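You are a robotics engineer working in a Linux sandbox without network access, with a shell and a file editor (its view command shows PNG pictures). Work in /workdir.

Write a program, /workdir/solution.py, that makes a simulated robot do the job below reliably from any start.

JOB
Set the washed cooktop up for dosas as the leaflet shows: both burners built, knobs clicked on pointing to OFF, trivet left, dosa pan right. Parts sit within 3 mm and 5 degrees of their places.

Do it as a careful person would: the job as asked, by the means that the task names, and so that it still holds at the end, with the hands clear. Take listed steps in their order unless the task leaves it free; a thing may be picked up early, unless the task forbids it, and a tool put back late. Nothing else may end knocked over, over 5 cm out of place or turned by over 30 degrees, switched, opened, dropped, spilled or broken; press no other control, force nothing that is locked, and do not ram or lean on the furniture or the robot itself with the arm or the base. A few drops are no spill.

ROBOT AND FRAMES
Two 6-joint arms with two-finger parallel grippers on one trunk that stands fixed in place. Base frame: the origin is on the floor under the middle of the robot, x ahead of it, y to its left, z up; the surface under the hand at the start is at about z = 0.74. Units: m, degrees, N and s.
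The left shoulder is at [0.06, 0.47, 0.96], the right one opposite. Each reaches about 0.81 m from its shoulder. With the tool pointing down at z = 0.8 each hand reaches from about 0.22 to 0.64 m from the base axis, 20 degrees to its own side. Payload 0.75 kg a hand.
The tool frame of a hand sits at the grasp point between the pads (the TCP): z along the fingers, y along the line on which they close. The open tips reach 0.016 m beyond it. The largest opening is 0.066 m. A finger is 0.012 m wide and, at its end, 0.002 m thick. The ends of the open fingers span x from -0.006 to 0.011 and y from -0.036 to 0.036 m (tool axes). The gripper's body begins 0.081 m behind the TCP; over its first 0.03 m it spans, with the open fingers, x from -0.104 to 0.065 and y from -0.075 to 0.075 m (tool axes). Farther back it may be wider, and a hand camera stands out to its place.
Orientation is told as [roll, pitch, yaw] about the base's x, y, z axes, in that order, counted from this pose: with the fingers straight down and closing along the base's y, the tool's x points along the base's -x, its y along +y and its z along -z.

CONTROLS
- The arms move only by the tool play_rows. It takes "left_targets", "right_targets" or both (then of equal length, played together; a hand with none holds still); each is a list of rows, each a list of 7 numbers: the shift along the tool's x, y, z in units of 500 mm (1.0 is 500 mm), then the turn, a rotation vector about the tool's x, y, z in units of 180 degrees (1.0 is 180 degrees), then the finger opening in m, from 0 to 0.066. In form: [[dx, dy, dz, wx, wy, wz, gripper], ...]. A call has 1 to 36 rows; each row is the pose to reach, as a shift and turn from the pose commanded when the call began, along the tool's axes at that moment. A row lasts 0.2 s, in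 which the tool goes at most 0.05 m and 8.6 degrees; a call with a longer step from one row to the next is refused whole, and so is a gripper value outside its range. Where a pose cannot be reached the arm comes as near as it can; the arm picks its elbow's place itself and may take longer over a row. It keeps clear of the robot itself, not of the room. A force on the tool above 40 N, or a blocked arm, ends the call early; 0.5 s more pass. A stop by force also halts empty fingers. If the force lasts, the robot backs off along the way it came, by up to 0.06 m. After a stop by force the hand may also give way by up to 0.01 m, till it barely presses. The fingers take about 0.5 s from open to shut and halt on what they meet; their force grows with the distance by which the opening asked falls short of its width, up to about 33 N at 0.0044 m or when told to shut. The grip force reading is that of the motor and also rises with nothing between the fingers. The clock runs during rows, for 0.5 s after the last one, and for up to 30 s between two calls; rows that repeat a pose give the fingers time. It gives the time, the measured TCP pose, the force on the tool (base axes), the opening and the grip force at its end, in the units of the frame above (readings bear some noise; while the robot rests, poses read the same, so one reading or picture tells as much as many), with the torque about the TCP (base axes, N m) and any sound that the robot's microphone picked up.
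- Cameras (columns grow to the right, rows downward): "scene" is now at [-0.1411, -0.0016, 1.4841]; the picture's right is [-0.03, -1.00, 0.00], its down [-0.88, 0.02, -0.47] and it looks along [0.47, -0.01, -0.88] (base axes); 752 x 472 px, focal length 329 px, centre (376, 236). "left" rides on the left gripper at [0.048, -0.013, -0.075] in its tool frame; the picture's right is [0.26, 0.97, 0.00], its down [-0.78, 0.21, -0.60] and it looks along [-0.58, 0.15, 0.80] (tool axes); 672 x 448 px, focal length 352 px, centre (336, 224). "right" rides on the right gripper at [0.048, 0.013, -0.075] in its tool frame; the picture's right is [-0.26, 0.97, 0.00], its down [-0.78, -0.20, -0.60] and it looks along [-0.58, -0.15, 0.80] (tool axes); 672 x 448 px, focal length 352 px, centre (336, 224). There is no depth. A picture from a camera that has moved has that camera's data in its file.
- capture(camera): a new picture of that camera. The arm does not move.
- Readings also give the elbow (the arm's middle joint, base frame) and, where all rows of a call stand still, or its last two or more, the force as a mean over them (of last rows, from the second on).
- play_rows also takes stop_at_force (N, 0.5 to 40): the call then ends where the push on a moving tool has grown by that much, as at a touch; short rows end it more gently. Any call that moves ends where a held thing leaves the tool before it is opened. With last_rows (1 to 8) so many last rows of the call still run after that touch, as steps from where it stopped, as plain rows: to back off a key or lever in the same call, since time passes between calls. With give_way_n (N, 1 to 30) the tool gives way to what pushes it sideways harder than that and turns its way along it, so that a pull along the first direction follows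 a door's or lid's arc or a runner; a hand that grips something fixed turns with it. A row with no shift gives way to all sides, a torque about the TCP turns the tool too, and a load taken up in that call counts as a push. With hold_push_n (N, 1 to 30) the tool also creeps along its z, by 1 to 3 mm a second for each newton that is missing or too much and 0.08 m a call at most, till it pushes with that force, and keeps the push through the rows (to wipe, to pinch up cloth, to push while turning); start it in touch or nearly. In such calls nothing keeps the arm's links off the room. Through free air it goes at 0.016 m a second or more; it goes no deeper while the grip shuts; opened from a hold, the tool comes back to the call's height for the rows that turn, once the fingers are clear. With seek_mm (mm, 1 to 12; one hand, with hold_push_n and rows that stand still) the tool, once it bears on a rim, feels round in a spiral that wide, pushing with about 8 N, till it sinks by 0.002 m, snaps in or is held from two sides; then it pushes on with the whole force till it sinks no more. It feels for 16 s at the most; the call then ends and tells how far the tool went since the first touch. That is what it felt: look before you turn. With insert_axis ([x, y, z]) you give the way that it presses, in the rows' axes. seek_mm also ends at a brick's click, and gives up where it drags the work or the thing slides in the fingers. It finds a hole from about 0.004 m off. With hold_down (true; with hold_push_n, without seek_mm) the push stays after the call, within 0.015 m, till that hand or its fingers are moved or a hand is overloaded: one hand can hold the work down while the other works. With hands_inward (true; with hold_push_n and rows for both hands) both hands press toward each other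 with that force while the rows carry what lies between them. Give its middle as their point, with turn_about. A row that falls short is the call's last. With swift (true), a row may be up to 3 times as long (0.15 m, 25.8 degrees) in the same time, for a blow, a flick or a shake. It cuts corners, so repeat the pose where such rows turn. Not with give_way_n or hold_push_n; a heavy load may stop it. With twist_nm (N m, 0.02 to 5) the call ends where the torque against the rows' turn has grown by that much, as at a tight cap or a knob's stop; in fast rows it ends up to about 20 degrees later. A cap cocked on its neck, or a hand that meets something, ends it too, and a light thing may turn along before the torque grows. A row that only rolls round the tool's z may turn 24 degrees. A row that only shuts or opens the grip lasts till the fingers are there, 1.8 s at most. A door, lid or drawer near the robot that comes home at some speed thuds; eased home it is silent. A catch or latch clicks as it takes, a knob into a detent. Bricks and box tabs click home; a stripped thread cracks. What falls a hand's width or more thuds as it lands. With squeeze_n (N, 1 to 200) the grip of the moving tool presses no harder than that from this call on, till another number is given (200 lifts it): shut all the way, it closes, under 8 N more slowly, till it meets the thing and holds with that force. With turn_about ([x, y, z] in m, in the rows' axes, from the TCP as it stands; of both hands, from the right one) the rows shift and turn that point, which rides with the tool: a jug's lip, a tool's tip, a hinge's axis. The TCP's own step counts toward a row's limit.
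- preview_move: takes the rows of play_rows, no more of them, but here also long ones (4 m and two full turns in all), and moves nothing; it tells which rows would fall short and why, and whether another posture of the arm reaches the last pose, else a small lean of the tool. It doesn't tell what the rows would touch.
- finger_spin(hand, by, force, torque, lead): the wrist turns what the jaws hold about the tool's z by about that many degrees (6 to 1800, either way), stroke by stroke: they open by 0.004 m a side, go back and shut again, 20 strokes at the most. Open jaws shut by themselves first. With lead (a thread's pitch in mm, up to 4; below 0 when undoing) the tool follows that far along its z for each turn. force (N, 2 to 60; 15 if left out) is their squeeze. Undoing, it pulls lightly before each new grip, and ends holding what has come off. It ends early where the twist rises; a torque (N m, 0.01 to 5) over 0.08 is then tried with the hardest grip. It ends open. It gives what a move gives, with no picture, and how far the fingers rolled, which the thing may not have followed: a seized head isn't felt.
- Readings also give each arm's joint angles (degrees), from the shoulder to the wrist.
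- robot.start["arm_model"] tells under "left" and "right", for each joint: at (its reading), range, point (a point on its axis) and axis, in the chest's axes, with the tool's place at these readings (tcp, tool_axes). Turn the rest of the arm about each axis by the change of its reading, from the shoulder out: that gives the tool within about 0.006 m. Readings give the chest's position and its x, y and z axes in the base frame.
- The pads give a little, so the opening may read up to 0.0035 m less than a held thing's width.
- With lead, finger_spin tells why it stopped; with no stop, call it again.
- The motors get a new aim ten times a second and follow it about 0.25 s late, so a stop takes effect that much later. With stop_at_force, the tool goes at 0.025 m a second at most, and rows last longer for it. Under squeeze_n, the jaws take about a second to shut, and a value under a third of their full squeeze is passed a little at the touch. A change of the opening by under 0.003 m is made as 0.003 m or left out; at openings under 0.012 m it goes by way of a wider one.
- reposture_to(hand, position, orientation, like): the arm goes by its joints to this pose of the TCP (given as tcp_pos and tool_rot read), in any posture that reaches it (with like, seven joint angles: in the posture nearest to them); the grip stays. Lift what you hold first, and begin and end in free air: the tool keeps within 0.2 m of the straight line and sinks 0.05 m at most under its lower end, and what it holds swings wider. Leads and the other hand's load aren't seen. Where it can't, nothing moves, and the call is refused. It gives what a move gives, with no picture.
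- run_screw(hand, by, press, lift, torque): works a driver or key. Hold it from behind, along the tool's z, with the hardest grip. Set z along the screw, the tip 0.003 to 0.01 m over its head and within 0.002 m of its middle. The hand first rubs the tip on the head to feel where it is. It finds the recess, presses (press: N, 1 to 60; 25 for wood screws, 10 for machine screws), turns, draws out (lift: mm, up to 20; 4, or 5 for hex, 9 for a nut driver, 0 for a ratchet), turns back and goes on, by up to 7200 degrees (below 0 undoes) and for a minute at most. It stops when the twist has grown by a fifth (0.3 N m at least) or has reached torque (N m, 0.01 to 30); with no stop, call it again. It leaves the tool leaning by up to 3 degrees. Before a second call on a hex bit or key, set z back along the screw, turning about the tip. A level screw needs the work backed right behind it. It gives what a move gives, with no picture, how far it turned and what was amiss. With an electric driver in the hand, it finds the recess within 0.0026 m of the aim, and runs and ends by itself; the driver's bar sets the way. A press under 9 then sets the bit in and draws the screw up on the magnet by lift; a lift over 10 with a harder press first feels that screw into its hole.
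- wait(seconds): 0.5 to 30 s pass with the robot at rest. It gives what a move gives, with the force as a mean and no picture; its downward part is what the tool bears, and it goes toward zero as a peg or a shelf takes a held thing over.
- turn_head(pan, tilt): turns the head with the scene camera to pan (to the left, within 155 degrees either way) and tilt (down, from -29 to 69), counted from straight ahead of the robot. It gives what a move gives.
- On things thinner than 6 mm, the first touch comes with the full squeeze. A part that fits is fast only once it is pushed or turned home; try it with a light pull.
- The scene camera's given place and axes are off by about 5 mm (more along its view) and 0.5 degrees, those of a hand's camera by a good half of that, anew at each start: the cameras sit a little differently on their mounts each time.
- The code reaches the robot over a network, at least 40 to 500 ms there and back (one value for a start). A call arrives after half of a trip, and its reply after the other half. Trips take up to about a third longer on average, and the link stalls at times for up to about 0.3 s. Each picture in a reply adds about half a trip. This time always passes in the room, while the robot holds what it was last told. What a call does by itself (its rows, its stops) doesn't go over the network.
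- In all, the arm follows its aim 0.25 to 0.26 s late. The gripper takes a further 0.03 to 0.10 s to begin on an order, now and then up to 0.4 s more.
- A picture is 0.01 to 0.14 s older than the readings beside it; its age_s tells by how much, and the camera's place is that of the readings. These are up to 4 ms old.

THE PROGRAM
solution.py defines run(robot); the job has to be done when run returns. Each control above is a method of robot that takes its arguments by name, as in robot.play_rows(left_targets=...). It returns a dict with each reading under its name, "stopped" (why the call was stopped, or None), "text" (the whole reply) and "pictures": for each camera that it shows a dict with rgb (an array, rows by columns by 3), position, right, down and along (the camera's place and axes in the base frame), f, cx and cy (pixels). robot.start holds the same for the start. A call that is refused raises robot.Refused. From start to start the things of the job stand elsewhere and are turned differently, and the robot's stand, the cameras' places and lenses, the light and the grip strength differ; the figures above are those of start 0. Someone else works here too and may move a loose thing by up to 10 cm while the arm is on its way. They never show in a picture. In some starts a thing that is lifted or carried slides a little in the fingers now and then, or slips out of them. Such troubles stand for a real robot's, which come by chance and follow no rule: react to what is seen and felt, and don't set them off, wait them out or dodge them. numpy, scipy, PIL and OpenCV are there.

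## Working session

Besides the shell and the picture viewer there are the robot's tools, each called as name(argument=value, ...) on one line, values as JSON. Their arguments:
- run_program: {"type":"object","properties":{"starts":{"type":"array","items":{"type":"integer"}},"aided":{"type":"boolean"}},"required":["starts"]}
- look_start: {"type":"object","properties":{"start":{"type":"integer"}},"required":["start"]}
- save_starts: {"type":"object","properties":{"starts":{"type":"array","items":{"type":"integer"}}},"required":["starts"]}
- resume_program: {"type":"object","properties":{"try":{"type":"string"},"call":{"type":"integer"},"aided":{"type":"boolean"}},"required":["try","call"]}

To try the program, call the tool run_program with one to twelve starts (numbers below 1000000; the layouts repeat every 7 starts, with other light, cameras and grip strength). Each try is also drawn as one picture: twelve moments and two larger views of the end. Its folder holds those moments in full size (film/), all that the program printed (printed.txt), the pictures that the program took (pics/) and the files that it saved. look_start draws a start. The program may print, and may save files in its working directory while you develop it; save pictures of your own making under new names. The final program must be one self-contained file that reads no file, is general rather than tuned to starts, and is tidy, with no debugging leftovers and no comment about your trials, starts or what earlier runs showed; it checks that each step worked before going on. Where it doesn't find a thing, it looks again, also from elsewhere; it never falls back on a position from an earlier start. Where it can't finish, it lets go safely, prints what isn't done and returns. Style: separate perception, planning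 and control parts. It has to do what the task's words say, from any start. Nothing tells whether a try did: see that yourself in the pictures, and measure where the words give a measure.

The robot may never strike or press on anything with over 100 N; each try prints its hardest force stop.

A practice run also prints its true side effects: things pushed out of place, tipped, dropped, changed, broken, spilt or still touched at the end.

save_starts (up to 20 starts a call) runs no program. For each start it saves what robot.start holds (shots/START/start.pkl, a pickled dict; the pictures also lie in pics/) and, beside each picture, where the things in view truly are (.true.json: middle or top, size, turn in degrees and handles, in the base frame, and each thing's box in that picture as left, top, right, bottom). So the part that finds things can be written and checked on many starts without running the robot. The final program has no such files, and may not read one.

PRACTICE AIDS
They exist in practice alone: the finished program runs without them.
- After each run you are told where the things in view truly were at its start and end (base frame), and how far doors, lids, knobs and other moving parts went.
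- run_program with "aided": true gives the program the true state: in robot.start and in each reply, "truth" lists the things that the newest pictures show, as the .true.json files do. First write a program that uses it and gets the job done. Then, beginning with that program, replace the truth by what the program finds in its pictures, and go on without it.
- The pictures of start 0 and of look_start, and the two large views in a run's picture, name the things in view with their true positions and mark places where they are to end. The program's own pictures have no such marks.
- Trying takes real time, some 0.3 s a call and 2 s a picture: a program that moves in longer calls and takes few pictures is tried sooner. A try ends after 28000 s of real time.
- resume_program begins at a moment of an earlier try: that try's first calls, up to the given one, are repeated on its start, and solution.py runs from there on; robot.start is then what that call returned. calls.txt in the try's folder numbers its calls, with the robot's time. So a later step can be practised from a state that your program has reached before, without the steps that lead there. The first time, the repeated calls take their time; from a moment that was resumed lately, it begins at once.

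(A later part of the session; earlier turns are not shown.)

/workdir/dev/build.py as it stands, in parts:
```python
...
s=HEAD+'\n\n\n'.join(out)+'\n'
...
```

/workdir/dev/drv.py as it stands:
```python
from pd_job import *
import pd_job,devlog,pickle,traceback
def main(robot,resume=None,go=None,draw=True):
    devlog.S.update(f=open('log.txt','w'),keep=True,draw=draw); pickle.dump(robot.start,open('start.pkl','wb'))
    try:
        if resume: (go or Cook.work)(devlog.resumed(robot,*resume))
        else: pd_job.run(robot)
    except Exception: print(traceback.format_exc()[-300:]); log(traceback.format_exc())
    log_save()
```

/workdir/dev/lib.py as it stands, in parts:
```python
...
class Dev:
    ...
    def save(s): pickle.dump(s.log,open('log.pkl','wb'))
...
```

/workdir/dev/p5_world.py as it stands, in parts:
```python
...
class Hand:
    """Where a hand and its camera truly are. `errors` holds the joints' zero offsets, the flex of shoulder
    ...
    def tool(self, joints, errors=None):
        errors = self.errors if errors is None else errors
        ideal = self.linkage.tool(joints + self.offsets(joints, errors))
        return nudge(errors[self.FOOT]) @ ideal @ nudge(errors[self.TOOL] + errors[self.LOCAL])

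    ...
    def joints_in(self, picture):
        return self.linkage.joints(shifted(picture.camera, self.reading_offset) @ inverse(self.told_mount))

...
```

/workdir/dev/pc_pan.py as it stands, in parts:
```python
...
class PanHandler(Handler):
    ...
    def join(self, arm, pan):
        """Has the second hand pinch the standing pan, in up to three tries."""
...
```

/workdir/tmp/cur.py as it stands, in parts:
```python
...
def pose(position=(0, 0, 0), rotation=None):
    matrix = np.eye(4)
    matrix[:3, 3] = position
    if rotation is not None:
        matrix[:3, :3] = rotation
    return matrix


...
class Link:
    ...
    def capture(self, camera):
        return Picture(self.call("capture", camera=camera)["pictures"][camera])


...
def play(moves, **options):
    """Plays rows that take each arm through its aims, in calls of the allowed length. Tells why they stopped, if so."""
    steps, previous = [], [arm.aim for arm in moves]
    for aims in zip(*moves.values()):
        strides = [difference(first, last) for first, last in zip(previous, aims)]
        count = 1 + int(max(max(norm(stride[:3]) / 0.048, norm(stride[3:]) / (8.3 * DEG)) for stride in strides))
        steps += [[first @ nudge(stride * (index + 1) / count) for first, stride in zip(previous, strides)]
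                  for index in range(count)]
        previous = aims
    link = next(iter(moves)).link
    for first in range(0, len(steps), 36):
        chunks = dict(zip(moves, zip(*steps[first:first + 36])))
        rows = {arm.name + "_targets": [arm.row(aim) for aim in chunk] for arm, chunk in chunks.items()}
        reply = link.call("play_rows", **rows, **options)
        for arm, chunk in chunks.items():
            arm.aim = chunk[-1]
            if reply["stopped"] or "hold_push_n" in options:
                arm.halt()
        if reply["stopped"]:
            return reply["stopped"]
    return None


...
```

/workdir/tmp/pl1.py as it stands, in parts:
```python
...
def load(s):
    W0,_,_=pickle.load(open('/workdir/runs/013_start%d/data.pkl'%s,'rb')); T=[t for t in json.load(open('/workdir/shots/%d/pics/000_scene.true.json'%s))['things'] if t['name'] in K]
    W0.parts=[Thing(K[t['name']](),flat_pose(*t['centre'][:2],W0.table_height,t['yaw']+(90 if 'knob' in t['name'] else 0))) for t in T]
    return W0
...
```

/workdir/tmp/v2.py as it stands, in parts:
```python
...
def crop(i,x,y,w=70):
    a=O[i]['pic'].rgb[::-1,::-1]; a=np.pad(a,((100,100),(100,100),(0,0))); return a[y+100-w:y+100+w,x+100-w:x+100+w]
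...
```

View /workdir/runs/109_start225/film.png

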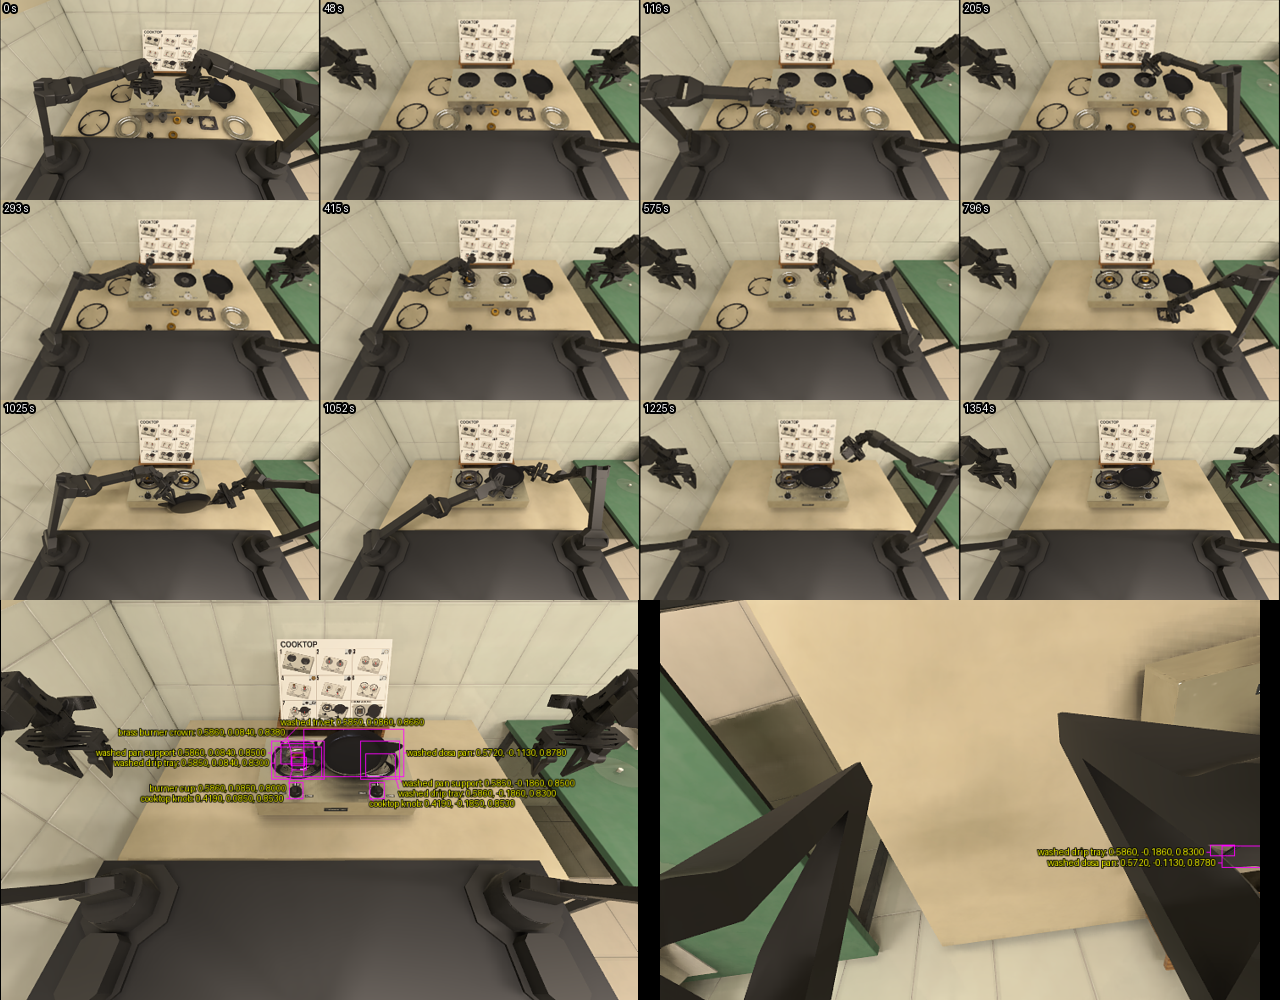

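```bash
cd /workdir; awk '$2>985 && $2<1086' runs/109_start225/calls.txt | awk '{printf "%s:%s:%s  ", $1,$2,$4} END{print ""}' | sed 's/play_rows/P/g; s/capture/c/g' | fold -w 220; python3 - <<'E'
from PIL import Image,ImageDraw
import numpy as np
d='/workdir/runs/109_start225/pics/'
N=['462_scene','465_scene','469_scene','472_scene','475_scene','491_scene','468_left','471_left','474_left']
W=Image.new('RGB',(1440,960))
for i,n in enumerate(N):
    im=Image.open(d+n+'.png').convert('RGB')
    if 'scene' in n: im=im.crop((290,110,590,310))
    im=Image.fromarray(np.uint8(255*(np.array(im.resize((480,320),Image.LANCZOS))/255)**.65)); ImageDraw.Draw(im).text((4,4),n,fill='red')
    W.paste(im,(480*(i%3),320*(i//3)))
W.save('/workdir/tmp/a.png')
E
cat dev/p8b_pan.py
```

```text
401:990.5:P  402:993.9:P  403:1001.1:P  404:1001.2:c  405:1006.4:P  406:1010.2:P  407:1010.2:c  408:1012.7:P  409:1015.3:P  410:1016.9:P  411:1018.4:P  412:1020.0:P  413:1021.5:P  414:1024.7:P  415:1024.7:c  416:1025.1:c
  417:1031.8:P  418:1031.9:c  419:1032.2:c  420:1040.8:P  421:1045.0:P  422:1045.0:c  423:1045.4:c  424:1048.9:P  425:1048.9:c  426:1049.2:c  427:1051.7:P  428:1051.7:c  429:1052.1:c  430:1054.1:P  431:1055.7:P  432:1058
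.6:P  433:1060.2:P  434:1063.1:P  435:1069.8:P  436:1075.8:P  437:1075.8:c  438:1083.8:P  
from p8_grips import *  #dev

# ======================================================================================
# Planning 3: the pan. It takes two hands to bear it, but it lies where only the right one reaches.
# So that hand drags it to the mouth of the lane in front of the cooktop, stands it on its rim and
# pushes it up the lane, the table bearing it all the while. Then both hands lift it.
# The pan's x points to the ear that the right hand pinches.
# ======================================================================================

LANE_MOUTH = (PLATFORM[:, 0].max() + 0.155, -0.52)
LAUNCH_YAW, LANE_YAW, MEETING_Y = -73, -83, -0.16
RIM_GRIPS = grips((112, 0, 14.5), 90, 4.7, 15, (0, -15, 15, -30, 30), lean=47, depth=8)
RIM_GRIP = grips((112, 0, 14.5), 90, 5.3, 24, (-3,), lean=56, depth=11)[0].turned(205)
WEDGE = 35


def ear_pinch(wedge):
    """The tool's pose for pinching the ear from its side. While the pan lies flat the hand has to come from
    above, with the ear wedged aslant between the fingers; it squares up as the pan is stood on its rim."""
    square = rot_y(-3.4) @ rot_z(200) @ rot_x(90)
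    axes, overlap = square @ rot_x(wedge), 0.032
    gap = overlap * math.tan(wedge * DEG) + 0.004 / math.cos(wedge * DEG)
    edge = np.array([0.15, 0, 0.0205]) - 0.021 * square[:, 2]
    return pose(edge + axes @ ((0, gap / 2, overlap) - FINGERTIP), axes)


EAR_PINCH = Grip([ear_pinch(0)], ear_pinch(0), [ear_pinch(0)], 4.5 * MM, 18 * MM, 0.0)
WEDGED_PINCH = replace(EAR_PINCH, taking=[ear_pinch(WEDGE)], opening=34 * MM)


def launch_pose(world):
    return flat_pose(*LANE_MOUTH, world.table_height, LAUNCH_YAW)


def at_launch(world, where):
    miss = difference(launch_pose(world), where)
    return norm(miss[:2]) < 0.018 and abs(miss[5]) < 10 * DEG


def sliding(*corners):
    """Flat poses close together, from each of these to the next."""
    path = [corners[0]]
    for first, last in zip(corners, corners[1:]):
        shift, swing = (last - first)[:3, 3], wrap(yaw_of(last) - yaw_of(first))
        path += [flat_pose(*(first[:3, 3] + share * shift), yaw_of(first) + share * swing)
                 for share in stepped(0, 1, 1 + int(norm(shift) / 0.03 + abs(swing) / 12))]
    return path


def reach_along(hand, relief, path, grip):
    """For how many of the pan's poses the hand can keep a grip, and at what cost."""
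    cost, count = stance_cost(hand, relief, [path[0] @ grip.holding], grip.opening), 0
    while np.isfinite(cost) and count < len(path):
        tool = path[count] @ grip.holding
        if joint_margin(hand.joints_for(tool)) < 3 or room(relief, tool, grip.opening) < 0.01:
            break
        count += 1
    for count in range(count, 1, -1):
        tools = [step @ grip.holding for step in path[:count]]
        last = stance_cost(hand, relief, tools[-1:], grip.opening)
        if np.isfinite(last) and leg_through(hand, tools) is not None:
            return count, grip.cost + cost + last
    return 0, np.inf


def plan_drag(world, pan):
    """The grip on the rim and the pan's path that bring it nearest to the lane's mouth."""
    relief, hand, goal = Relief(world, [pan]), world.hands["right"], launch_pose(world)
    x, y, z = goal[:3, 3]
    wide = [flat_pose(x + 0.08, y - 0.02, z, yaw_of(end)) for end in (pan.pose, goal)]
    aside = shifted(pan.pose, (0, -0.05, 0))
    options = [grip.turned(angle) for angle in range(0, 360, 15) if abs(wrap(angle, 180)) > 25 for grip in RIM_GRIPS]
    for corners in ([], wide, [aside, *wide]) if pan.pose[0, 3] < x + 0.06 else (wide, [aside, *wide]):
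        path = sliding(pan.pose, *corners, goal)
        if any(relief.above(apply(step, pan.shape.skin), 0.005).min() < -0.004 for step in path[1:]):
            continue
        reaches = [reach_along(hand, relief, path, grip) for grip in options]
        best = min(range(len(options)), key=lambda index: reaches[index][1] - 2 * reaches[index][0]
                   - 20 * (reaches[index][0] == len(path)))
        if reaches[best][0]:
            return options[best], path[:reaches[best][0]]
    return None


def attitude(yaw, pitch, roll):
    """The pan's axes with the pinched ear raised by `pitch` and the side toward the hand by `roll`."""
    return rot_z(yaw) @ rot_y(-pitch) @ rot_x(-roll)


def standing(shape, x, y, floor, *angles):
    """The pan's pose with its lowest point at the height `floor`."""
    axes = attitude(*angles)
    return pose((x, y, floor - (shape.skin @ axes[2]).min()), axes)


def rolled(shape, start, floor, attitudes):
    """The pan's poses as it rolls through these attitudes without sliding."""
    path = [start]
    for axes in attitudes:
        low = shape.skin[np.argmin(shape.skin @ (axes + path[-1][:3, :3])[2])]
        x, y, _ = apply(path[-1], low) - axes @ low
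        path.append(pose((x, y, floor - (shape.skin @ axes[2]).min()), axes))
    return path[1:]


def stepped(first, last, count):
    return np.linspace(first, last, count + 1)[1:]


def plan_rearing(world, pan):
    """The load on the hand and its pose, for each step of standing the pan on its rim and pushing it up the lane."""
    corners = ((0, 0), (20, 20), (45, 45), (45, 88), (-10, 88))
    here, yaw = pan.pose, yaw_of(pan.pose)
    steps = [(0.0, here @ ear_pinch(WEDGE))]
    for first, last, load in zip(corners, corners[1:], (6.5, 6.0, 2.0, 0.0)):
        angles = stepped(first, last, 10)
        path = rolled(pan.shape, here, world.table_height, [attitude(yaw, *pair) for pair in angles])
        steps += [(load, step @ ear_pinch(max(WEDGE - roll, 0))) for step, (_, roll) in zip(path, angles)]
        here = path[-1]
    lane = (PLATFORM[:, 0].max() + apply(world.cooktop.pose, (Cooktop.FRONT, 0, 0))[0]) / 2 - 0.01
    path = [standing(pan.shape, x, y, world.table_height, heading, *corners[-1])
            for x, y, heading in stepped((*here[:2, 3], yaw), (lane, MEETING_Y, LANE_YAW), 16)]
    return steps + [(-3.0, step @ EAR_PINCH.holding) for step in path]


def bearings(pan):
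    """The pan's x, y, the height of its lowest point, and its attitude."""
    angles = Rotation.from_matrix(pan.pose[:3, :3]).as_euler("ZYX", degrees=True) * [1, -1, -1]
    return np.r_[pan.pose[:2, 3], apply(pan.pose, pan.shape.skin)[:, 2].min(), angles]


def plan_lift(pan, goal):
    """The pan's poses from the lane up to the height that it is carried at."""
    first = bearings(pan)
    last = np.r_[first[:2], goal[2, 3] + 0.036, 0.8 * first[3:] + [0.2 * yaw_of(goal), 0, 0]]
    return [standing(pan.shape, *step) for step in stepped(first, last, 12)]


def plan_carry(pan, goal):
    """The pan's poses across to a place over its goal, while it is levelled."""
    last = (*goal[:2, 3], goal[2, 3] + 0.03, yaw_of(goal), 0, 0)
    return [standing(pan.shape, *step) for step in stepped(bearings(pan), last, 12)]


def nearest(poses, here):
    return int(np.argmin([norm(difference(here, other) * np.repeat([1, 0.15], 3)) for other in poses]))
```

View /workdir/tmp/a.png

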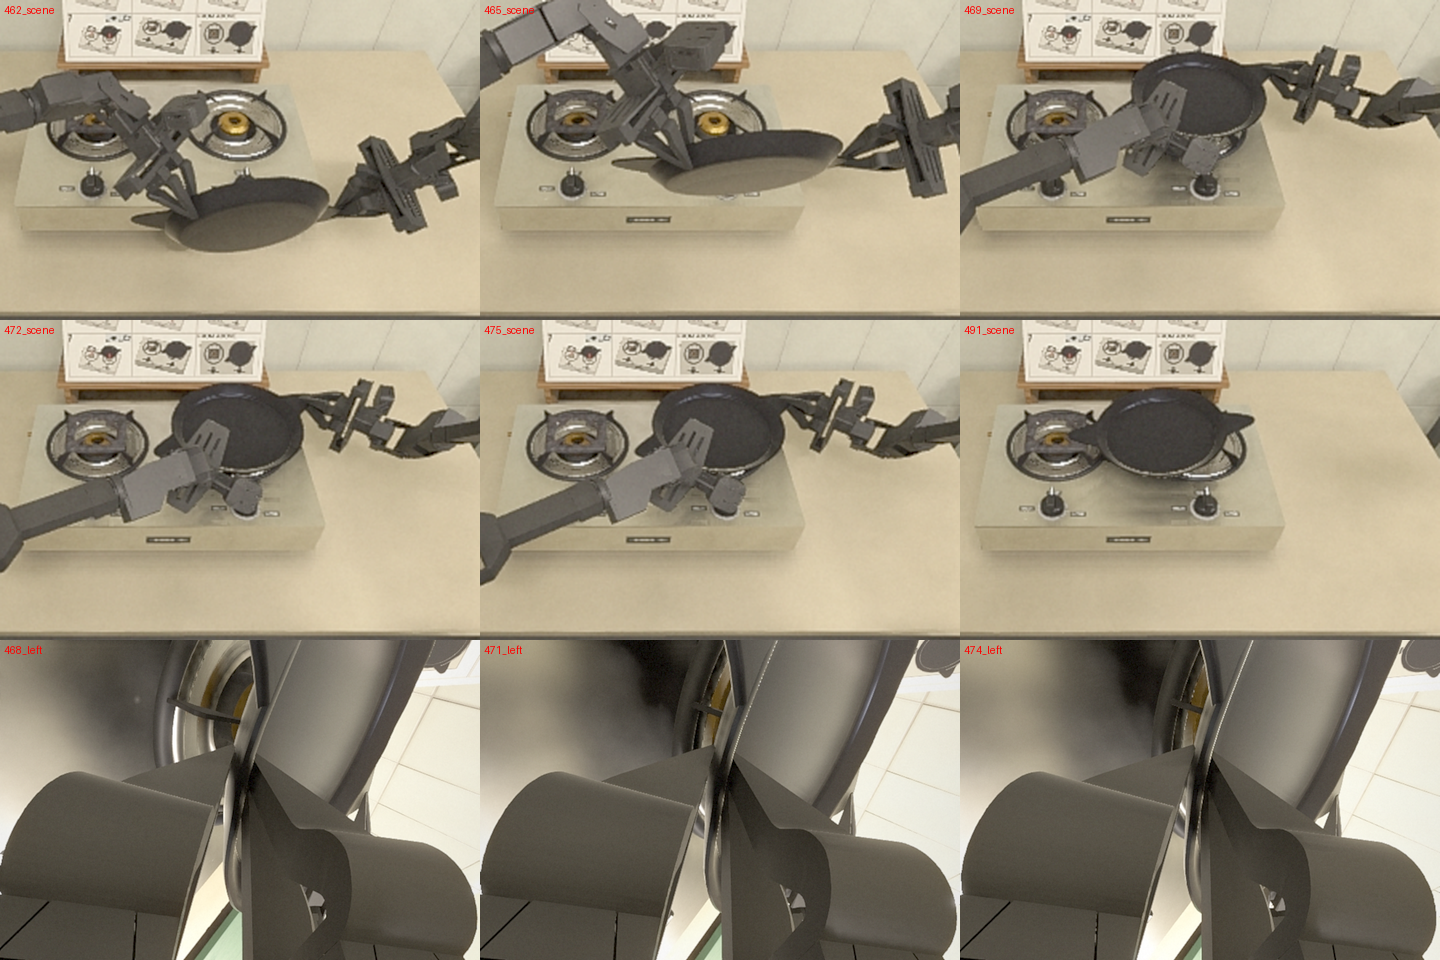

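```bash
cd /workdir; cat > solution.py <<'E'
import pickle
def run(robot):
    pickle.dump(robot.start,open('s.pkl','wb'))
    print(robot.start['text'][:900])
    r=robot.capture(camera='scene')
    print([(t['centre'],t['tilt'],t['yaw']) for t in r['truth'] if 'dosa' in t['name']])
    robot.capture(camera='left'); robot.capture(camera='right')
E
```

```text
(no output)
```

resume_program(try="109_start225", call=430, aided=true)

```text
start 225: the program ran to its end; ended at 1054 s after 3 calls; force stops 0; side effects: hob pan is still touched; picture: runs/110_start225/film.png
truly, at the start (base frame, m): burner cup middle [0.344, 0.085, 0.776], turned -83.0 degrees; washed drip tray middle [0.288, 0.223, 0.747], turned -90.0 degrees; brass burner crown middle [0.353, -0.101, 0.748], turned -107.0 degrees; washed pan support middle [0.608, 0.325, 0.755], turned -50.0 degrees; burner cup middle [0.347, -0.003, 0.776], turned -85.0 degrees; washed drip tray middle [0.308, -0.495, 0.747], turned -98.0 degrees; brass burner crown middle [0.241, -0.068, 0.748], turned -107.0 degrees; washed pan support middle [0.329, 0.466, 0.755], turned -42.0 degrees; washed trivet middle [0.339, -0.311, 0.745], turned -91.0 degrees; washed dosa pan middle [0.62, -0.458, 0.753], turned -3.0 degrees; cooktop knob middle [0.235, 0.076, 0.756], turned -50.0 degrees; cooktop knob middle [0.351, -0.191, 0.756], turned -138.0 degrees
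truly, at the end (base frame, m): burner cup middle [0.586, 0.085, 0.8], turned -114.0 degrees; washed drip tray middle [0.585, 0.084, 0.83], turned -68.0 degrees; washed pan support middle [0.585, -0.187, 0.85], turned -45.0 degrees; burner cup middle [0.585, -0.185, 0.8], turned -75.0 degrees; washed drip tray middle [0.586, -0.186, 0.83], turned 60.0 degrees; brass burner crown middle [0.586, 0.084, 0.838], turned 11.0 degrees; washed pan support middle [0.586, 0.084, 0.85], turned 135.0 degrees; washed trivet middle [0.585, 0.086, 0.866], turned -90.0 degrees; washed dosa pan middle [0.584, -0.184, 0.89], turned -65.0 degrees; cooktop knob middle [0.419, -0.185, 0.853], turned -89.0 degrees; leaflet middle [0.849, -0.05, 0.993], turned -90.0 degrees
time_s: 1054.1
left_tcp_pos: [0.4953, -0.1138, 0.8928]
left_tool_rot: [48.2, 7.0, -120.4]
left_contact_force: [-4.7, 10.1, -5.9]
left_wrist_torque: [0.09, 0.49, 0.26]
left_finger_gap: 0.0054
left_gripper_force: 29.3
left_joint angles: [60.3, 70.4, 0.0, 15.8, -32.3, 56.0, -54.1]
left_elbow: [0.2101, 0.2069, 1.005]
right_tcp_pos: [0.6397, -0.3273, 0.8883]
right_tool_rot: [88.4, 3.6, -38.3]
right_contact_force: [0.8, -1.2, -5.7]
right_wrist_torque: [-0.4, -0.12, -0.04]
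right_finger_gap: 0.0041
right_gripper_force: 28.9
right_joint angles: [-1.8, 47.1, 0.0, 92.1, 118.2, 65.9, -51.3]
right_elbow: [0.3199, -0.478, 1.1209]
left joints allow a turn about the tool's z of: [120.0, -230.0]
right joints allow a turn about the tool's z of: [220.0, -120.0]
chest position: [0.0002, -0.0, 0.96]
chest axes: [[1.0, 0.0, -0.0003], [0.0, 1.0, 0.0001], [0.0003, -0.0001, 1.0]]
head pan, tilt: [0.1, 51.9]
[([0.584, -0.184, 0.889], 2, -65.0)]
```

```bash
cd /workdir; cat dev/p3_kinematics.py; python3 - <<'E'
import glob,re,numpy as np
out=[]
for d in sorted(glob.glob('/workdir/runs/*')):
    if int(d.split('/')[-1][:3])<94: continue
    try: L=[l for l in open(d+'/log.txt') if 'borne left' in l]
    except: continue
    if len(L)>3:
        J=[np.array(re.findall(r'\[([^\[\]]*)\]',l)[-2].split(),float) for l in L]
        out.append((int(d.split('start')[1])%7,int(min(j[2] for j in J))))
for k in range(7): print(k,sorted(e for l,e in out if l==k))
E
cp dev/solution_dev.py solution.py; cat solution.py
```

```text
from p2_gripper import *  #dev

# ======================================================================================
# The arms' kinematics. Joints, in degrees: waist, shoulder, elbow, forearm roll, wrist, tool roll.
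# ======================================================================================

UPPER_ARM, ELBOW_BEND = math.hypot(0.3, 0.06), math.degrees(math.atan2(0.06, 0.3))
FOREARM, HAND = 0.3, 0.1997
SHOULDER, ELBOW = 1, 2
JOINT_RANGE = np.array([(-170, 170), (-100, 68), (22, 172), (-155, 155), (12, 122), (-168, 168)], float)
TOOL_IN_WRIST = np.array([[0.0, 0.0, 1.0], [0.0, 1.0, 0.0], [-1.0, 0.0, 0.0]])


class Linkage:
    """One arm's ideal chain from the shoulder to the TCP."""

    def __init__(self, side, shoulder):
        self.side, self.shoulder = side, np.asarray(shoulder, float)

    def tool(self, joints):
        waist, shoulder, elbow, roll, wrist, spin = joints
        heading = rot_z(-self.side * waist)
        forearm = heading @ rot_y(shoulder + elbow - 90)
        hand = forearm @ rot_x(-self.side * roll) @ rot_y(wrist) @ rot_x(-self.side * spin)
        upper = heading @ rot_y(shoulder + ELBOW_BEND)
        position = self.shoulder + UPPER_ARM * upper[:, 2] + FOREARM * forearm[:, 0] + HAND * hand[:, 0]
        return pose(position, hand @ TOOL_IN_WRIST)

    def joints(self, tool):
        """The joints for a tool pose; beyond its reach the arm is stretched out toward it."""
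        x, y, z = tool[:3, 3] - HAND * tool[:3, 2] - self.shoulder
        reach = min(max(math.sqrt(x * x + y * y + z * z), 0.02), UPPER_ARM + FOREARM - 1e-6)
        heading, rise = math.atan2(y, x) / DEG, math.atan2(z, math.hypot(x, y)) / DEG
        lift = math.acos((UPPER_ARM ** 2 + reach ** 2 - FOREARM ** 2) / (2 * UPPER_ARM * reach)) / DEG
        pitch = math.acos((FOREARM ** 2 + reach ** 2 - UPPER_ARM ** 2) / (2 * FOREARM * reach)) / DEG - rise
        shoulder = 90 - rise - lift - ELBOW_BEND
        hand = (rot_z(heading) @ rot_y(pitch)).T @ tool[:3, :3] @ TOOL_IN_WRIST.T
        roll, spin = math.atan2(hand[1, 0], -hand[2, 0]) / DEG, math.atan2(hand[0, 1], hand[0, 2]) / DEG
        wrist = math.acos(max(-1.0, min(1.0, hand[0, 0]))) / DEG
        return np.array([-self.side * heading, shoulder, pitch + 90 - shoulder,
                         -self.side * roll, wrist, -self.side * spin])

    def jacobian(self, joints):
        """The TCP's shift for each degree of each joint."""
        here = self.tool(joints)[:3, 3]
        return np.array([(self.tool(joints + 0.01 * step)[:3, 3] - here) / 0.01 for step in np.eye(6)]).T


def joint_margin(joints):
    """Degrees between the joints and the nearest end of their working ranges."""
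    return float(min((joints - JOINT_RANGE[:, 0]).min(), (JOINT_RANGE[:, 1] - joints).min()))


def gravity_sag(joints):
    """How far the arm's own weight turns each soft joint from its aim."""
    pitch = (joints[1] + joints[2] - 90) * DEG
    upper, fore, hand = math.sin((joints[1] + ELBOW_BEND) * DEG), math.cos(pitch), math.cos(pitch + joints[4] * DEG)
    return np.array([0, 0.96 * upper + 0.59 * fore + 0.15 * hand, 0.57 * fore + 0.12 * hand, 0, 0.07, 0])


def joint_friction(joints):
    """How far each joint trails its aim through friction."""
    return np.array([0.24, 0.25 + 0.44 * abs(gravity_sag(joints)[1]), 0.47, 0.17, 0.13, 0.32])
0 [28, 28, 29, 30, 31, 32]
1 [33, 33, 35, 38, 39]
2 [41, 41, 42, 43, 45, 50]
3 [33, 35, 35, 36, 37, 42]
4 [45, 46, 48, 49, 51]
5 [28, 30, 37, 39, 45]
6 [30, 31, 38, 38, 45, 45]
import sys; sys.path.insert(0,'/workdir/dev')
from drv import *
def run(robot): main(robot,draw=False)
```

run_program(starts=[225], aided=true)

```text
start 225: the program ran to its end; ended at 1205 s after 512 calls; force stops 0; side effects: none; picture: runs/111_start225/film.png
truly, at the start (base frame, m): burner cup middle [0.344, 0.085, 0.776], turned -83.0 degrees; washed drip tray middle [0.288, 0.223, 0.747], turned -90.0 degrees; brass burner crown middle [0.353, -0.101, 0.748], turned -107.0 degrees; washed pan support middle [0.608, 0.325, 0.755], turned -50.0 degrees; burner cup middle [0.347, -0.003, 0.776], turned -85.0 degrees; washed drip tray middle [0.308, -0.495, 0.747], turned -98.0 degrees; brass burner crown middle [0.241, -0.068, 0.748], turned -107.0 degrees; washed pan support middle [0.329, 0.466, 0.755], turned -42.0 degrees; washed trivet middle [0.339, -0.311, 0.745], turned -91.0 degrees; washed dosa pan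 middle [0.62, -0.458, 0.753], turned -3.0 degrees; cooktop knob middle [0.235, 0.076, 0.756], turned -50.0 degrees; cooktop knob middle [0.351, -0.191, 0.756], turned -138.0 degrees
truly, at the end (base frame, m): burner cup middle [0.585, 0.085, 0.8], turned -114.0 degrees; washed drip tray middle [0.586, 0.084, 0.83], turned -69.0 degrees; washed pan support middle [0.585, -0.185, 0.85], turned 45.0 degrees; washed drip tray middle [0.585, -0.186, 0.83], turned 60.0 degrees; brass burner crown middle [0.585, 0.085, 0.838], turned 11.0 degrees; washed pan support middle [0.586, 0.084, 0.85], turned 135.0 degrees; washed trivet middle [0.586, 0.085, 0.866], turned -90.0 degrees; washed dosa pan middle [0.583, -0.185, 0.879], turned -65.0 degrees; cooktop knob middle [0.419, 0.085, 0.853], turned -90.0 degrees; cooktop knob middle [0.419, -0.185, 0.853], turned -89.0 degrees
The cooktop is set up for dosas.
```

```bash
cd /workdir; cp versions/v7.py solution.py; grep "borne\|miss \|TRUTH.*Pan\|SETBACK\|STOP\|slides\|MISFIT.*dosa" runs/111_start225/log.txt | grep -v "by hands\|by left" | tail -48 | cut -c1-215; ls runs/111_start225 | grep state | tail -4
```

```text
[445 1064s] slides [2.6084543630751527, 2.230282841153041]
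[447 1077s]   borne left 4.8 [ 2.97 -0.47  0.99] [-0.28  0.24 -0.28] [6.1, -10.5, -8.4] [ 58.  59.  36. -31.  42. -55.] [ 0.03 -0.35  0.48 -0.49 -0.23 -0.16]
[447 1077s]   borne right 4.1 [-0.15 -0.89 -0.5 ] [-0.17 -0.13 -0.06] [-1.7, 0.5, -4.9] [ -1.  41.  97. 123.  60. -54.] [-0.07 -0.    0.19  0.1   0.21  0.28]
[449 1077s] TRUTH by scene Pan [ 589. -186.  906.] z [892. 921.] yaw -66 tilt 0 | est-true [-4.04 -2.86  2.62] dyaw 0.0685 lean 0.275
[450 1081s]   borne left 4.8 [0.58 0.84 2.13] [1.75 1.14 0.25] [1.5, -3.5, -7.6] [ 59.  60.  37. -34.  43. -52.] [ 0.04 -0.28  0.34 -0.48 -0.24 -0.11]
[450 1081s]   borne right 4.1 [ 0.08 -0.56 -2.11] [-0.13 -0.28  0.49] [0.5, -0.1, -7.6] [ -0.  44.  97. 124.  62. -57.] [-0.08 -0.06  0.17 -0.02  0.17  0.29]
[452 1081s] TRUTH by scene Pan [ 585. -183.  884.] z [869. 899.] yaw -66 tilt 1 | est-true [-4.91 -2.88  2.3 ] dyaw 0.479 lean 0.787
[452 1081s] miss 6 [-0.23  0.13 -0.21 -0.4   0.59 -0.41]
[453 1084s]   borne left 4.8 [0.21 0.2  2.73] [0.31 0.19 0.27] [-4.2, 6.1, -8.0] [ 59.  61.  37. -35.  43. -50.] [ 0.04 -0.28  0.34 -0.48 -0.24 -0.11]
[453 1084s]   borne right 4.1 [-0.36 -0.75  1.03] [-0.24 -0.04  0.29] [-5.6, -1.2, -4.6] [ -1.  45.  96. 124.  63. -57.] [-0.08 -0.06  0.17 -0.02  0.17  0.29]
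[455 1084s] TRUTH by scene Pan [ 584. -184.  879.] z [865. 893.] yaw -66 tilt 0 | est-true [-3.98 -2.15  1.98] dyaw 0.631 lean 0.379
[455 1084s] miss 0 [ 0.05  0.05  0.46  0.02  0.33 -0.25]
[455 1084s] miss 0 [ 0.05  0.05  0.46  0.02  0.33 -0.25]
[457 1088s] TRUTH weight Pan [ 584. -183.  879.] z [866. 892.] yaw -66 tilt 0 | est-true [-4.36 -2.59  1.47] dyaw 0.718 lean 0.269
[458 1088s] TRUTH rest Pan [ 584. -183.  879.] z [866. 892.] yaw -66 tilt 0 | est-true [-4.36 -2.59  1.47] dyaw 0.718 lean 0.269
[464 1110s] MISFIT right dosa pan [-2.09 -0.04  0.24] lean 0.53 yaw -0.541
[464 1110s] TRUTH left Pan [ 584. -183.  879.] z [866. 892.] yaw -65 tilt 0 | est-true [-3.64 -2.75  1.69] dyaw -0.735 lean 0.533
[474 1137s] TRUTH join Pan [ 584. -183.  879.] z [866. 892.] yaw -65 tilt 0 | est-true [-3.94 -2.69  1.34] dyaw -0.685 lean 0.443
[479 1143s] TRUTH by scene Pan [ 584. -183.  879.] z [866. 892.] yaw -65 tilt 0 | est-true [-3.26 -3.47  1.01] dyaw -0.361 lean 0.323
[481 1147s] TRUTH weight Pan [ 584. -183.  879.] z [866. 892.] yaw -65 tilt 0 | est-true [-3.21 -3.58  1.17] dyaw -0.372 lean 0.381
[482 1149s]   borne left 6.1 [-0.67 -1.88  1.57] [0.39 0.73 0.24] [4.1, -7.8, -9.1] [ 58.  55.  49. -40.  29. -43.] [-0.09 -0.03  0.07 -0.44 -0.08  0.21]
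[482 1149s]   borne right 4.1 [ 0.42 -0.99  3.71] [-0.5  -0.12 -0.29] [-0.3, -0.5, -4.6] [  1.  44.  98. 128.  62. -60.] [ 0.02 -0.06  0.05  0.15  0.24 -0.15]
[484 1149s] TRUTH by scene Pan [ 584. -185.  890.] z [874. 906.] yaw -65 tilt 1 | est-true [-3.26 -2.56  0.74] dyaw -0.226 lean 1.11
[485 1152s]   borne left 5.4 [-0.36  0.95 -7.02] [-0.15 -0.07 -0.08] [5.2, -8.7, -11.4] [ 58.  56.  49. -40.  29. -41.] [-0.09 -0.11 -0.19  0.02 -0.02 -0.51]
[485 1152s]   borne right 4.4 [0.31 1.49 0.4 ] [-0.21  0.3  -0.6 ] [2.8, 0.5, -5.6] [  1.  44.  97. 127.  61. -60.] [-0.   -0.09  0.11  0.18  0.21 -0.06]
[487 1152s] TRUTH by scene Pan [ 583. -184.  882.] z [863. 900.] yaw -65 tilt 2 | est-true [-3.6  -3.24  0.8 ] dyaw 0.423 lean 1.64
[487 1152s] miss 6 [-0.69  0.25 -3.65  0.25 -1.62  0.24]
[488 1155s]   borne left 5.4 [ 1.69  1.28 -0.87] [-0.39 -0.4   0.32] [1.7, -1.6, -9.7] [ 57.  56.  48. -35.  30. -47.] [-0.05 -0.11 -0.24  0.01  0.05 -0.42]
[488 1155s]   borne right 4.4 [0.09 0.15 0.39] [-0.3  -0.17 -0.12] [0.2, 0.7, -6.2] [  1.  44.  97. 128.  62. -59.] [-0.02 -0.11  0.1   0.09  0.16  0.02]
[490 1155s] TRUTH by scene Pan [ 585. -185.  885.] z [870. 899.] yaw -65 tilt 0 | est-true [-4.21 -2.75  0.97] dyaw -0.258 lean 0.278
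[490 1155s] miss 6 [ 0.05  1.25 -0.48  0.07 -0.27 -0.44]
[491 1158s]   borne left 6.1 [ 2.56 -0.14  4.44] [-0.59 -0.07  0.24] [0.4, -0.1, -9.1] [ 57.  56.  47. -35.  31. -47.] [-0.02 -0.11  0.17 -0.02 -0.03 -0.14]
[491 1158s]   borne right 4.1 [ 0.98 -1.02  3.03] [-0.38 -0.16 -0.28] [-2.2, 0.3, -3.7] [  1.  44.  97. 127.  62. -58.] [ 0.   -0.07  0.12  0.06  0.13  0.05]
[493 1158s] TRUTH by scene Pan [ 585. -186.  889.] z [876. 903.] yaw -65 tilt 0 | est-true [-3.5  -2.49  1.31] dyaw -0.195 lean 0.436
[493 1158s] miss 6 [ 0.88  1.62  3.86  0.27  0.34 -0.38]
[494 1160s]   borne left 5.4 [-1.16  0.21 -4.5 ] [0.77 0.22 0.31] [-2.2, 3.5, -10.3] [ 58.  57.  47. -36.  31. -46.] [-0.03 -0.15 -0.04 -0.01  0.01 -0.13]
[494 1160s]   borne right 4.4 [-0.68  1.07 -2.32] [0.13 0.04 0.03] [-2.4, 1.1, -7.6] [  1.  45.  97. 127.  62. -59.] [-0.06 -0.11  0.12  0.03  0.13  0.13]
[496 1160s] TRUTH by scene Pan [ 583. -185.  882.] z [867. 898.] yaw -65 tilt 1 | est-true [-3.88 -3.13  1.57] dyaw 0.392 lean 0.387
[496 1160s] miss 6 [-0.33 -0.37 -2.88  0.33 -0.2   0.21]
[497 1163s]   borne left 5.4 [ 0.2  -0.13  1.81] [-0.32 -0.01  0.27] [-2.5, 3.5, -8.0] [ 58.  57.  47. -36.  31. -46.] [-0.03 -0.15 -0.04 -0.01  0.01 -0.13]
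[497 1163s]   borne right 4.1 [ 0.23 -0.86  0.19] [-0.25 -0.02 -0.3 ] [-0.7, 0.7, -6.5] [  1.  46.  97. 127.  63. -59.] [-0.06 -0.11  0.12  0.03  0.13  0.13]
[499 1163s] TRUTH by scene Pan [ 583. -186.  879.] z [866. 892.] yaw -65 tilt 0 | est-true [-3.18 -2.82  0.77] dyaw 0.129 lean 0.329
[499 1163s] miss 0 [ 0.5  -0.04 -0.69  0.25  0.21 -0.05]
[499 1163s] miss 0 [ 0.5  -0.04 -0.69  0.25  0.21 -0.05]
[501 1166s] TRUTH weight Pan [ 583. -185.  879.] z [866. 892.] yaw -65 tilt 0 | est-true [-3.3  -3.58  0.56] dyaw 0.153 lean 0.257
[502 1166s] TRUTH rest Pan [ 583. -185.  879.] z [866. 892.] yaw -65 tilt 0 | est-true [-3.3  -3.58  0.56] dyaw 0.153 lean 0.257
[508 1189s] MISFIT right dosa pan [-0.3  -1.62  0.21] lean 0.544 yaw 0.1
[508 1189s] TRUTH left Pan [ 583. -185.  879.] z [866. 892.] yaw -65 tilt 0 | est-true [-3.5  -3.02  1.51] dyaw -0.0902 lean 0.549
state_415.pkl
state_428.pkl
state_436.pkl
state_449.pkl
```

```bash
cd /workdir; cat > tmp/elb.py <<'E'
import sys,glob,json,pickle,re; sys.path.insert(0,'/workdir/dev')
from pd_job import *
start=pickle.load(open('/workdir/runs/100_start132/start.pkl','rb')); h=Hand('left',start)
class P:
    def __init__(s,f):
        d=json.load(open(f)); s.camera=pose(d['position'],np.array([d['right'],d['down'],d['along']]).T)
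for d in sorted(sum([glob.glob('/workdir/runs/'+a+'*') for a in sys.argv[1:]],[])):
    S={int(f.split('/')[-1][:3]) for f in glob.glob(d+'/pics/*scene.json')}
    J=[(n,h.joints_in(P(d+'/pics/%03d_left.json'%n))) for n in sorted(int(f.split('/')[-1][:3]) for f in glob.glob(d+'/pics/*left.json')) if n+1 in S and n>200]
    print(d[-3:],int(d[-3:])%7,' '.join('%d/%d'%(j[2],j[4]) for n,j in J))
    if '109_start225' in d or '111_' in d:
        for n,j in J: print('    ',n,j.round(),(h.linkage.tool(j)[:3,3]*1000).round(),h.linkage.tool(j)[:3,2].round(2))
E
python3 tmp/elb.py 097_ 108_ 109_ 111_; sed -n '418,424p' runs/109_start225/calls.txt
```

```text
200 4 69/65 60/69 53/27 53/28 53/28
201 5 72/65 62/69 40/37 40/38 40/38 39/39 40/38
202 6 74/62 62/68 38/40 38/40 38/39 36/41 36/42 36/42 35/42
203 0 71/68 60/73 31/45 31/46 30/47 29/47 30/47 28/49 28/48 49/28 48/30 47/30 47/30 47/30 47/30 47/30
204 1 73/65 64/68 40/37 41/38 41/38 41/38 41/38 41/39 40/40 40/39 40/39 40/39 49/26 47/29 47/30 47/30 47/29 45/32 45/32 49/28 48/30 47/30 48/30 49/27 48/29 47/30 47/29 47/29 46/31 46/31 46/30
205 2 57/75 48/78 36/41 36/41 36/41 36/40 37/40 35/42 36/41 35/42 35/41 35/42 34/43 33/44 32/45 53/21 51/24 50/27 50/27
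206 3 72/65 60/71 40/39 41/39 41/38
207 4 67/67 52/75 45/34 45/34 44/34 45/35 43/35 43/36 43/35 54/21 52/24 49/28 49/29 48/31 48/30 56/18 54/22 53/25 53/25 53/25
208 5 72/65 62/70 37/41 38/41 38/40
209 6 
210 0 68/71 55/76 28/47 29/47 29/46
211 1 72/66 59/72 36/41 36/42 36/41 33/43 33/45 34/43 34/45 33/45 33/44
212 2 63/72 52/77 38/40 38/40 38/41 38/41
213 3 70/66 62/69 38/39 38/39 37/40 38/40 37/40
214 4 59/73 49/77 46/34 46/35 46/34 46/34 47/33 47/32 47/32 46/34 45/35 45/34 45/35 57/18 54/22 53/25 53/25 51/28 51/27
215 5 73/66 62/69 38/38 44/35 44/34 44/35 45/34
216 6 73/64 62/69 41/37 42/36 41/36 40/37 39/38 37/41 37/41 36/41 37/41
217 0 68/70 60/73 32/44 33/44 31/45 32/46 31/45
218 1 72/67 58/73 35/43 35/43 34/44 34/45 34/44
219 2 67/69 52/77 45/35 44/36 44/36 44/36 44/36
220 3 72/64 59/70 36/40 36/41 36/41 36/41 35/41
221 4 65/68 54/74 43/36 43/37 43/36
222 5 69/68 61/72 34/44 34/44 33/44
223 6 71/65 62/68 40/37 40/38 40/39 40/37 40/37 40/38 40/39 38/40 38/41 38/40 38/40
224 0 75/66 67/68 39/38 39/39 38/40 38/41 38/41 38/41 38/41
225 1 67/69 46/80 28/48 29/47 18/54
     461 [ 52.  37.  67.  55.  70. -79.] [280. -68. 972.] [-0.48 -0.64 -0.6 ]
     464 [ 58.  32.  47.  37.  81. -60.] [ 263.  -72. 1089.] [-0.34 -0.57 -0.75]
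     468 [ 59.  62.  29. -30.  49. -54.] [ 497. -110.  907.] [ 0.65 -0.36 -0.67]
     471 [ 60.  65.  30. -36.  48. -48.] [ 490. -114.  878.] [ 0.68 -0.33 -0.65]
     474 [ 61.  70.  18. -32.  54. -53.] [ 489. -117.  879.] [ 0.67 -0.31 -0.67]
226 2 65/71 52/76 40/38 41/38 40/38
227 3 71/66 50/78 32/46 32/46 32/46
228 4 68/67 57/71 45/33 46/33 45/34 45/34 45/34 57/19 55/22 55/22 55/21
229 5 74/64 65/67 40/38 40/39 40/38
230 6 74/63 66/65 44/33 44/35 43/36 43/37 42/37 42/37
231 0 70/68 61/73 30/46 31/46 31/45
232 1 74/65 62/70 38/39 39/40 39/39 38/40 38/40 37/41 36/43 36/42 37/42 37/41 49/26 48/28 47/30 46/30 46/30 45/32 44/34 43/33 49/27 47/30 47/31 47/31 47/30
233 2 65/69 50/77 44/35 44/36 44/35
234 3 69/66 60/70 37/39 38/39 38/39 38/39 38/39
235 4 67/68 54/73 47/32 46/33 45/34 45/35 46/34
225 1 71/67 58/73 36/41 36/43 36/42 51/26 49/29 49/28 47/30 46/31 46/31 46/30
     487 [ 52.  35.  71.  57.  67. -83.] [282. -62. 966.] [-0.47 -0.66 -0.59]
     490 [ 56.  28.  58.  39.  73. -69.] [ 271.  -63. 1077.] [-0.31 -0.62 -0.72]
     494 [ 58.  59.  37. -31.  42. -55.] [ 503. -107.  909.] [ 0.66 -0.4  -0.64]
     497 [ 59.  60.  37. -34.  43. -52.] [ 498. -106.  889.] [ 0.66 -0.36 -0.65]
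     500 [ 59.  61.  37. -35.  43. -50.] [ 497. -106.  883.] [ 0.67 -0.36 -0.65]
     524 [ 57.  55.  51. -42.  27. -40.] [ 499. -104.  881.] [ 0.66 -0.48 -0.57]
     529 [ 58.  55.  49. -40.  29. -43.] [ 499. -107.  891.] [ 0.67 -0.47 -0.58]
     532 [ 58.  56.  49. -40.  29. -41.] [ 497. -107.  881.] [ 0.66 -0.47 -0.59]
     535 [ 57.  56.  47. -35.  30. -47.] [ 499. -107.  887.] [ 0.65 -0.47 -0.6 ]
     538 [ 57.  56.  47. -35.  31. -47.] [ 499. -108.  892.] [ 0.65 -0.47 -0.6 ]
     541 [ 58.  57.  47. -36.  31. -46.] [ 496. -108.  883.] [ 0.65 -0.46 -0.61]
     544 [ 58.  57.  47. -36.  31. -47.] [ 497. -108.  881.] [ 0.65 -0.46 -0.61]
418 1031.9 s capture
419 1032.2 s capture
420 1040.8 s play_rows
421 1045.0 s play_rows
422 1045.0 s capture
423 1045.4 s capture
424 1048.9 s play_rows
```

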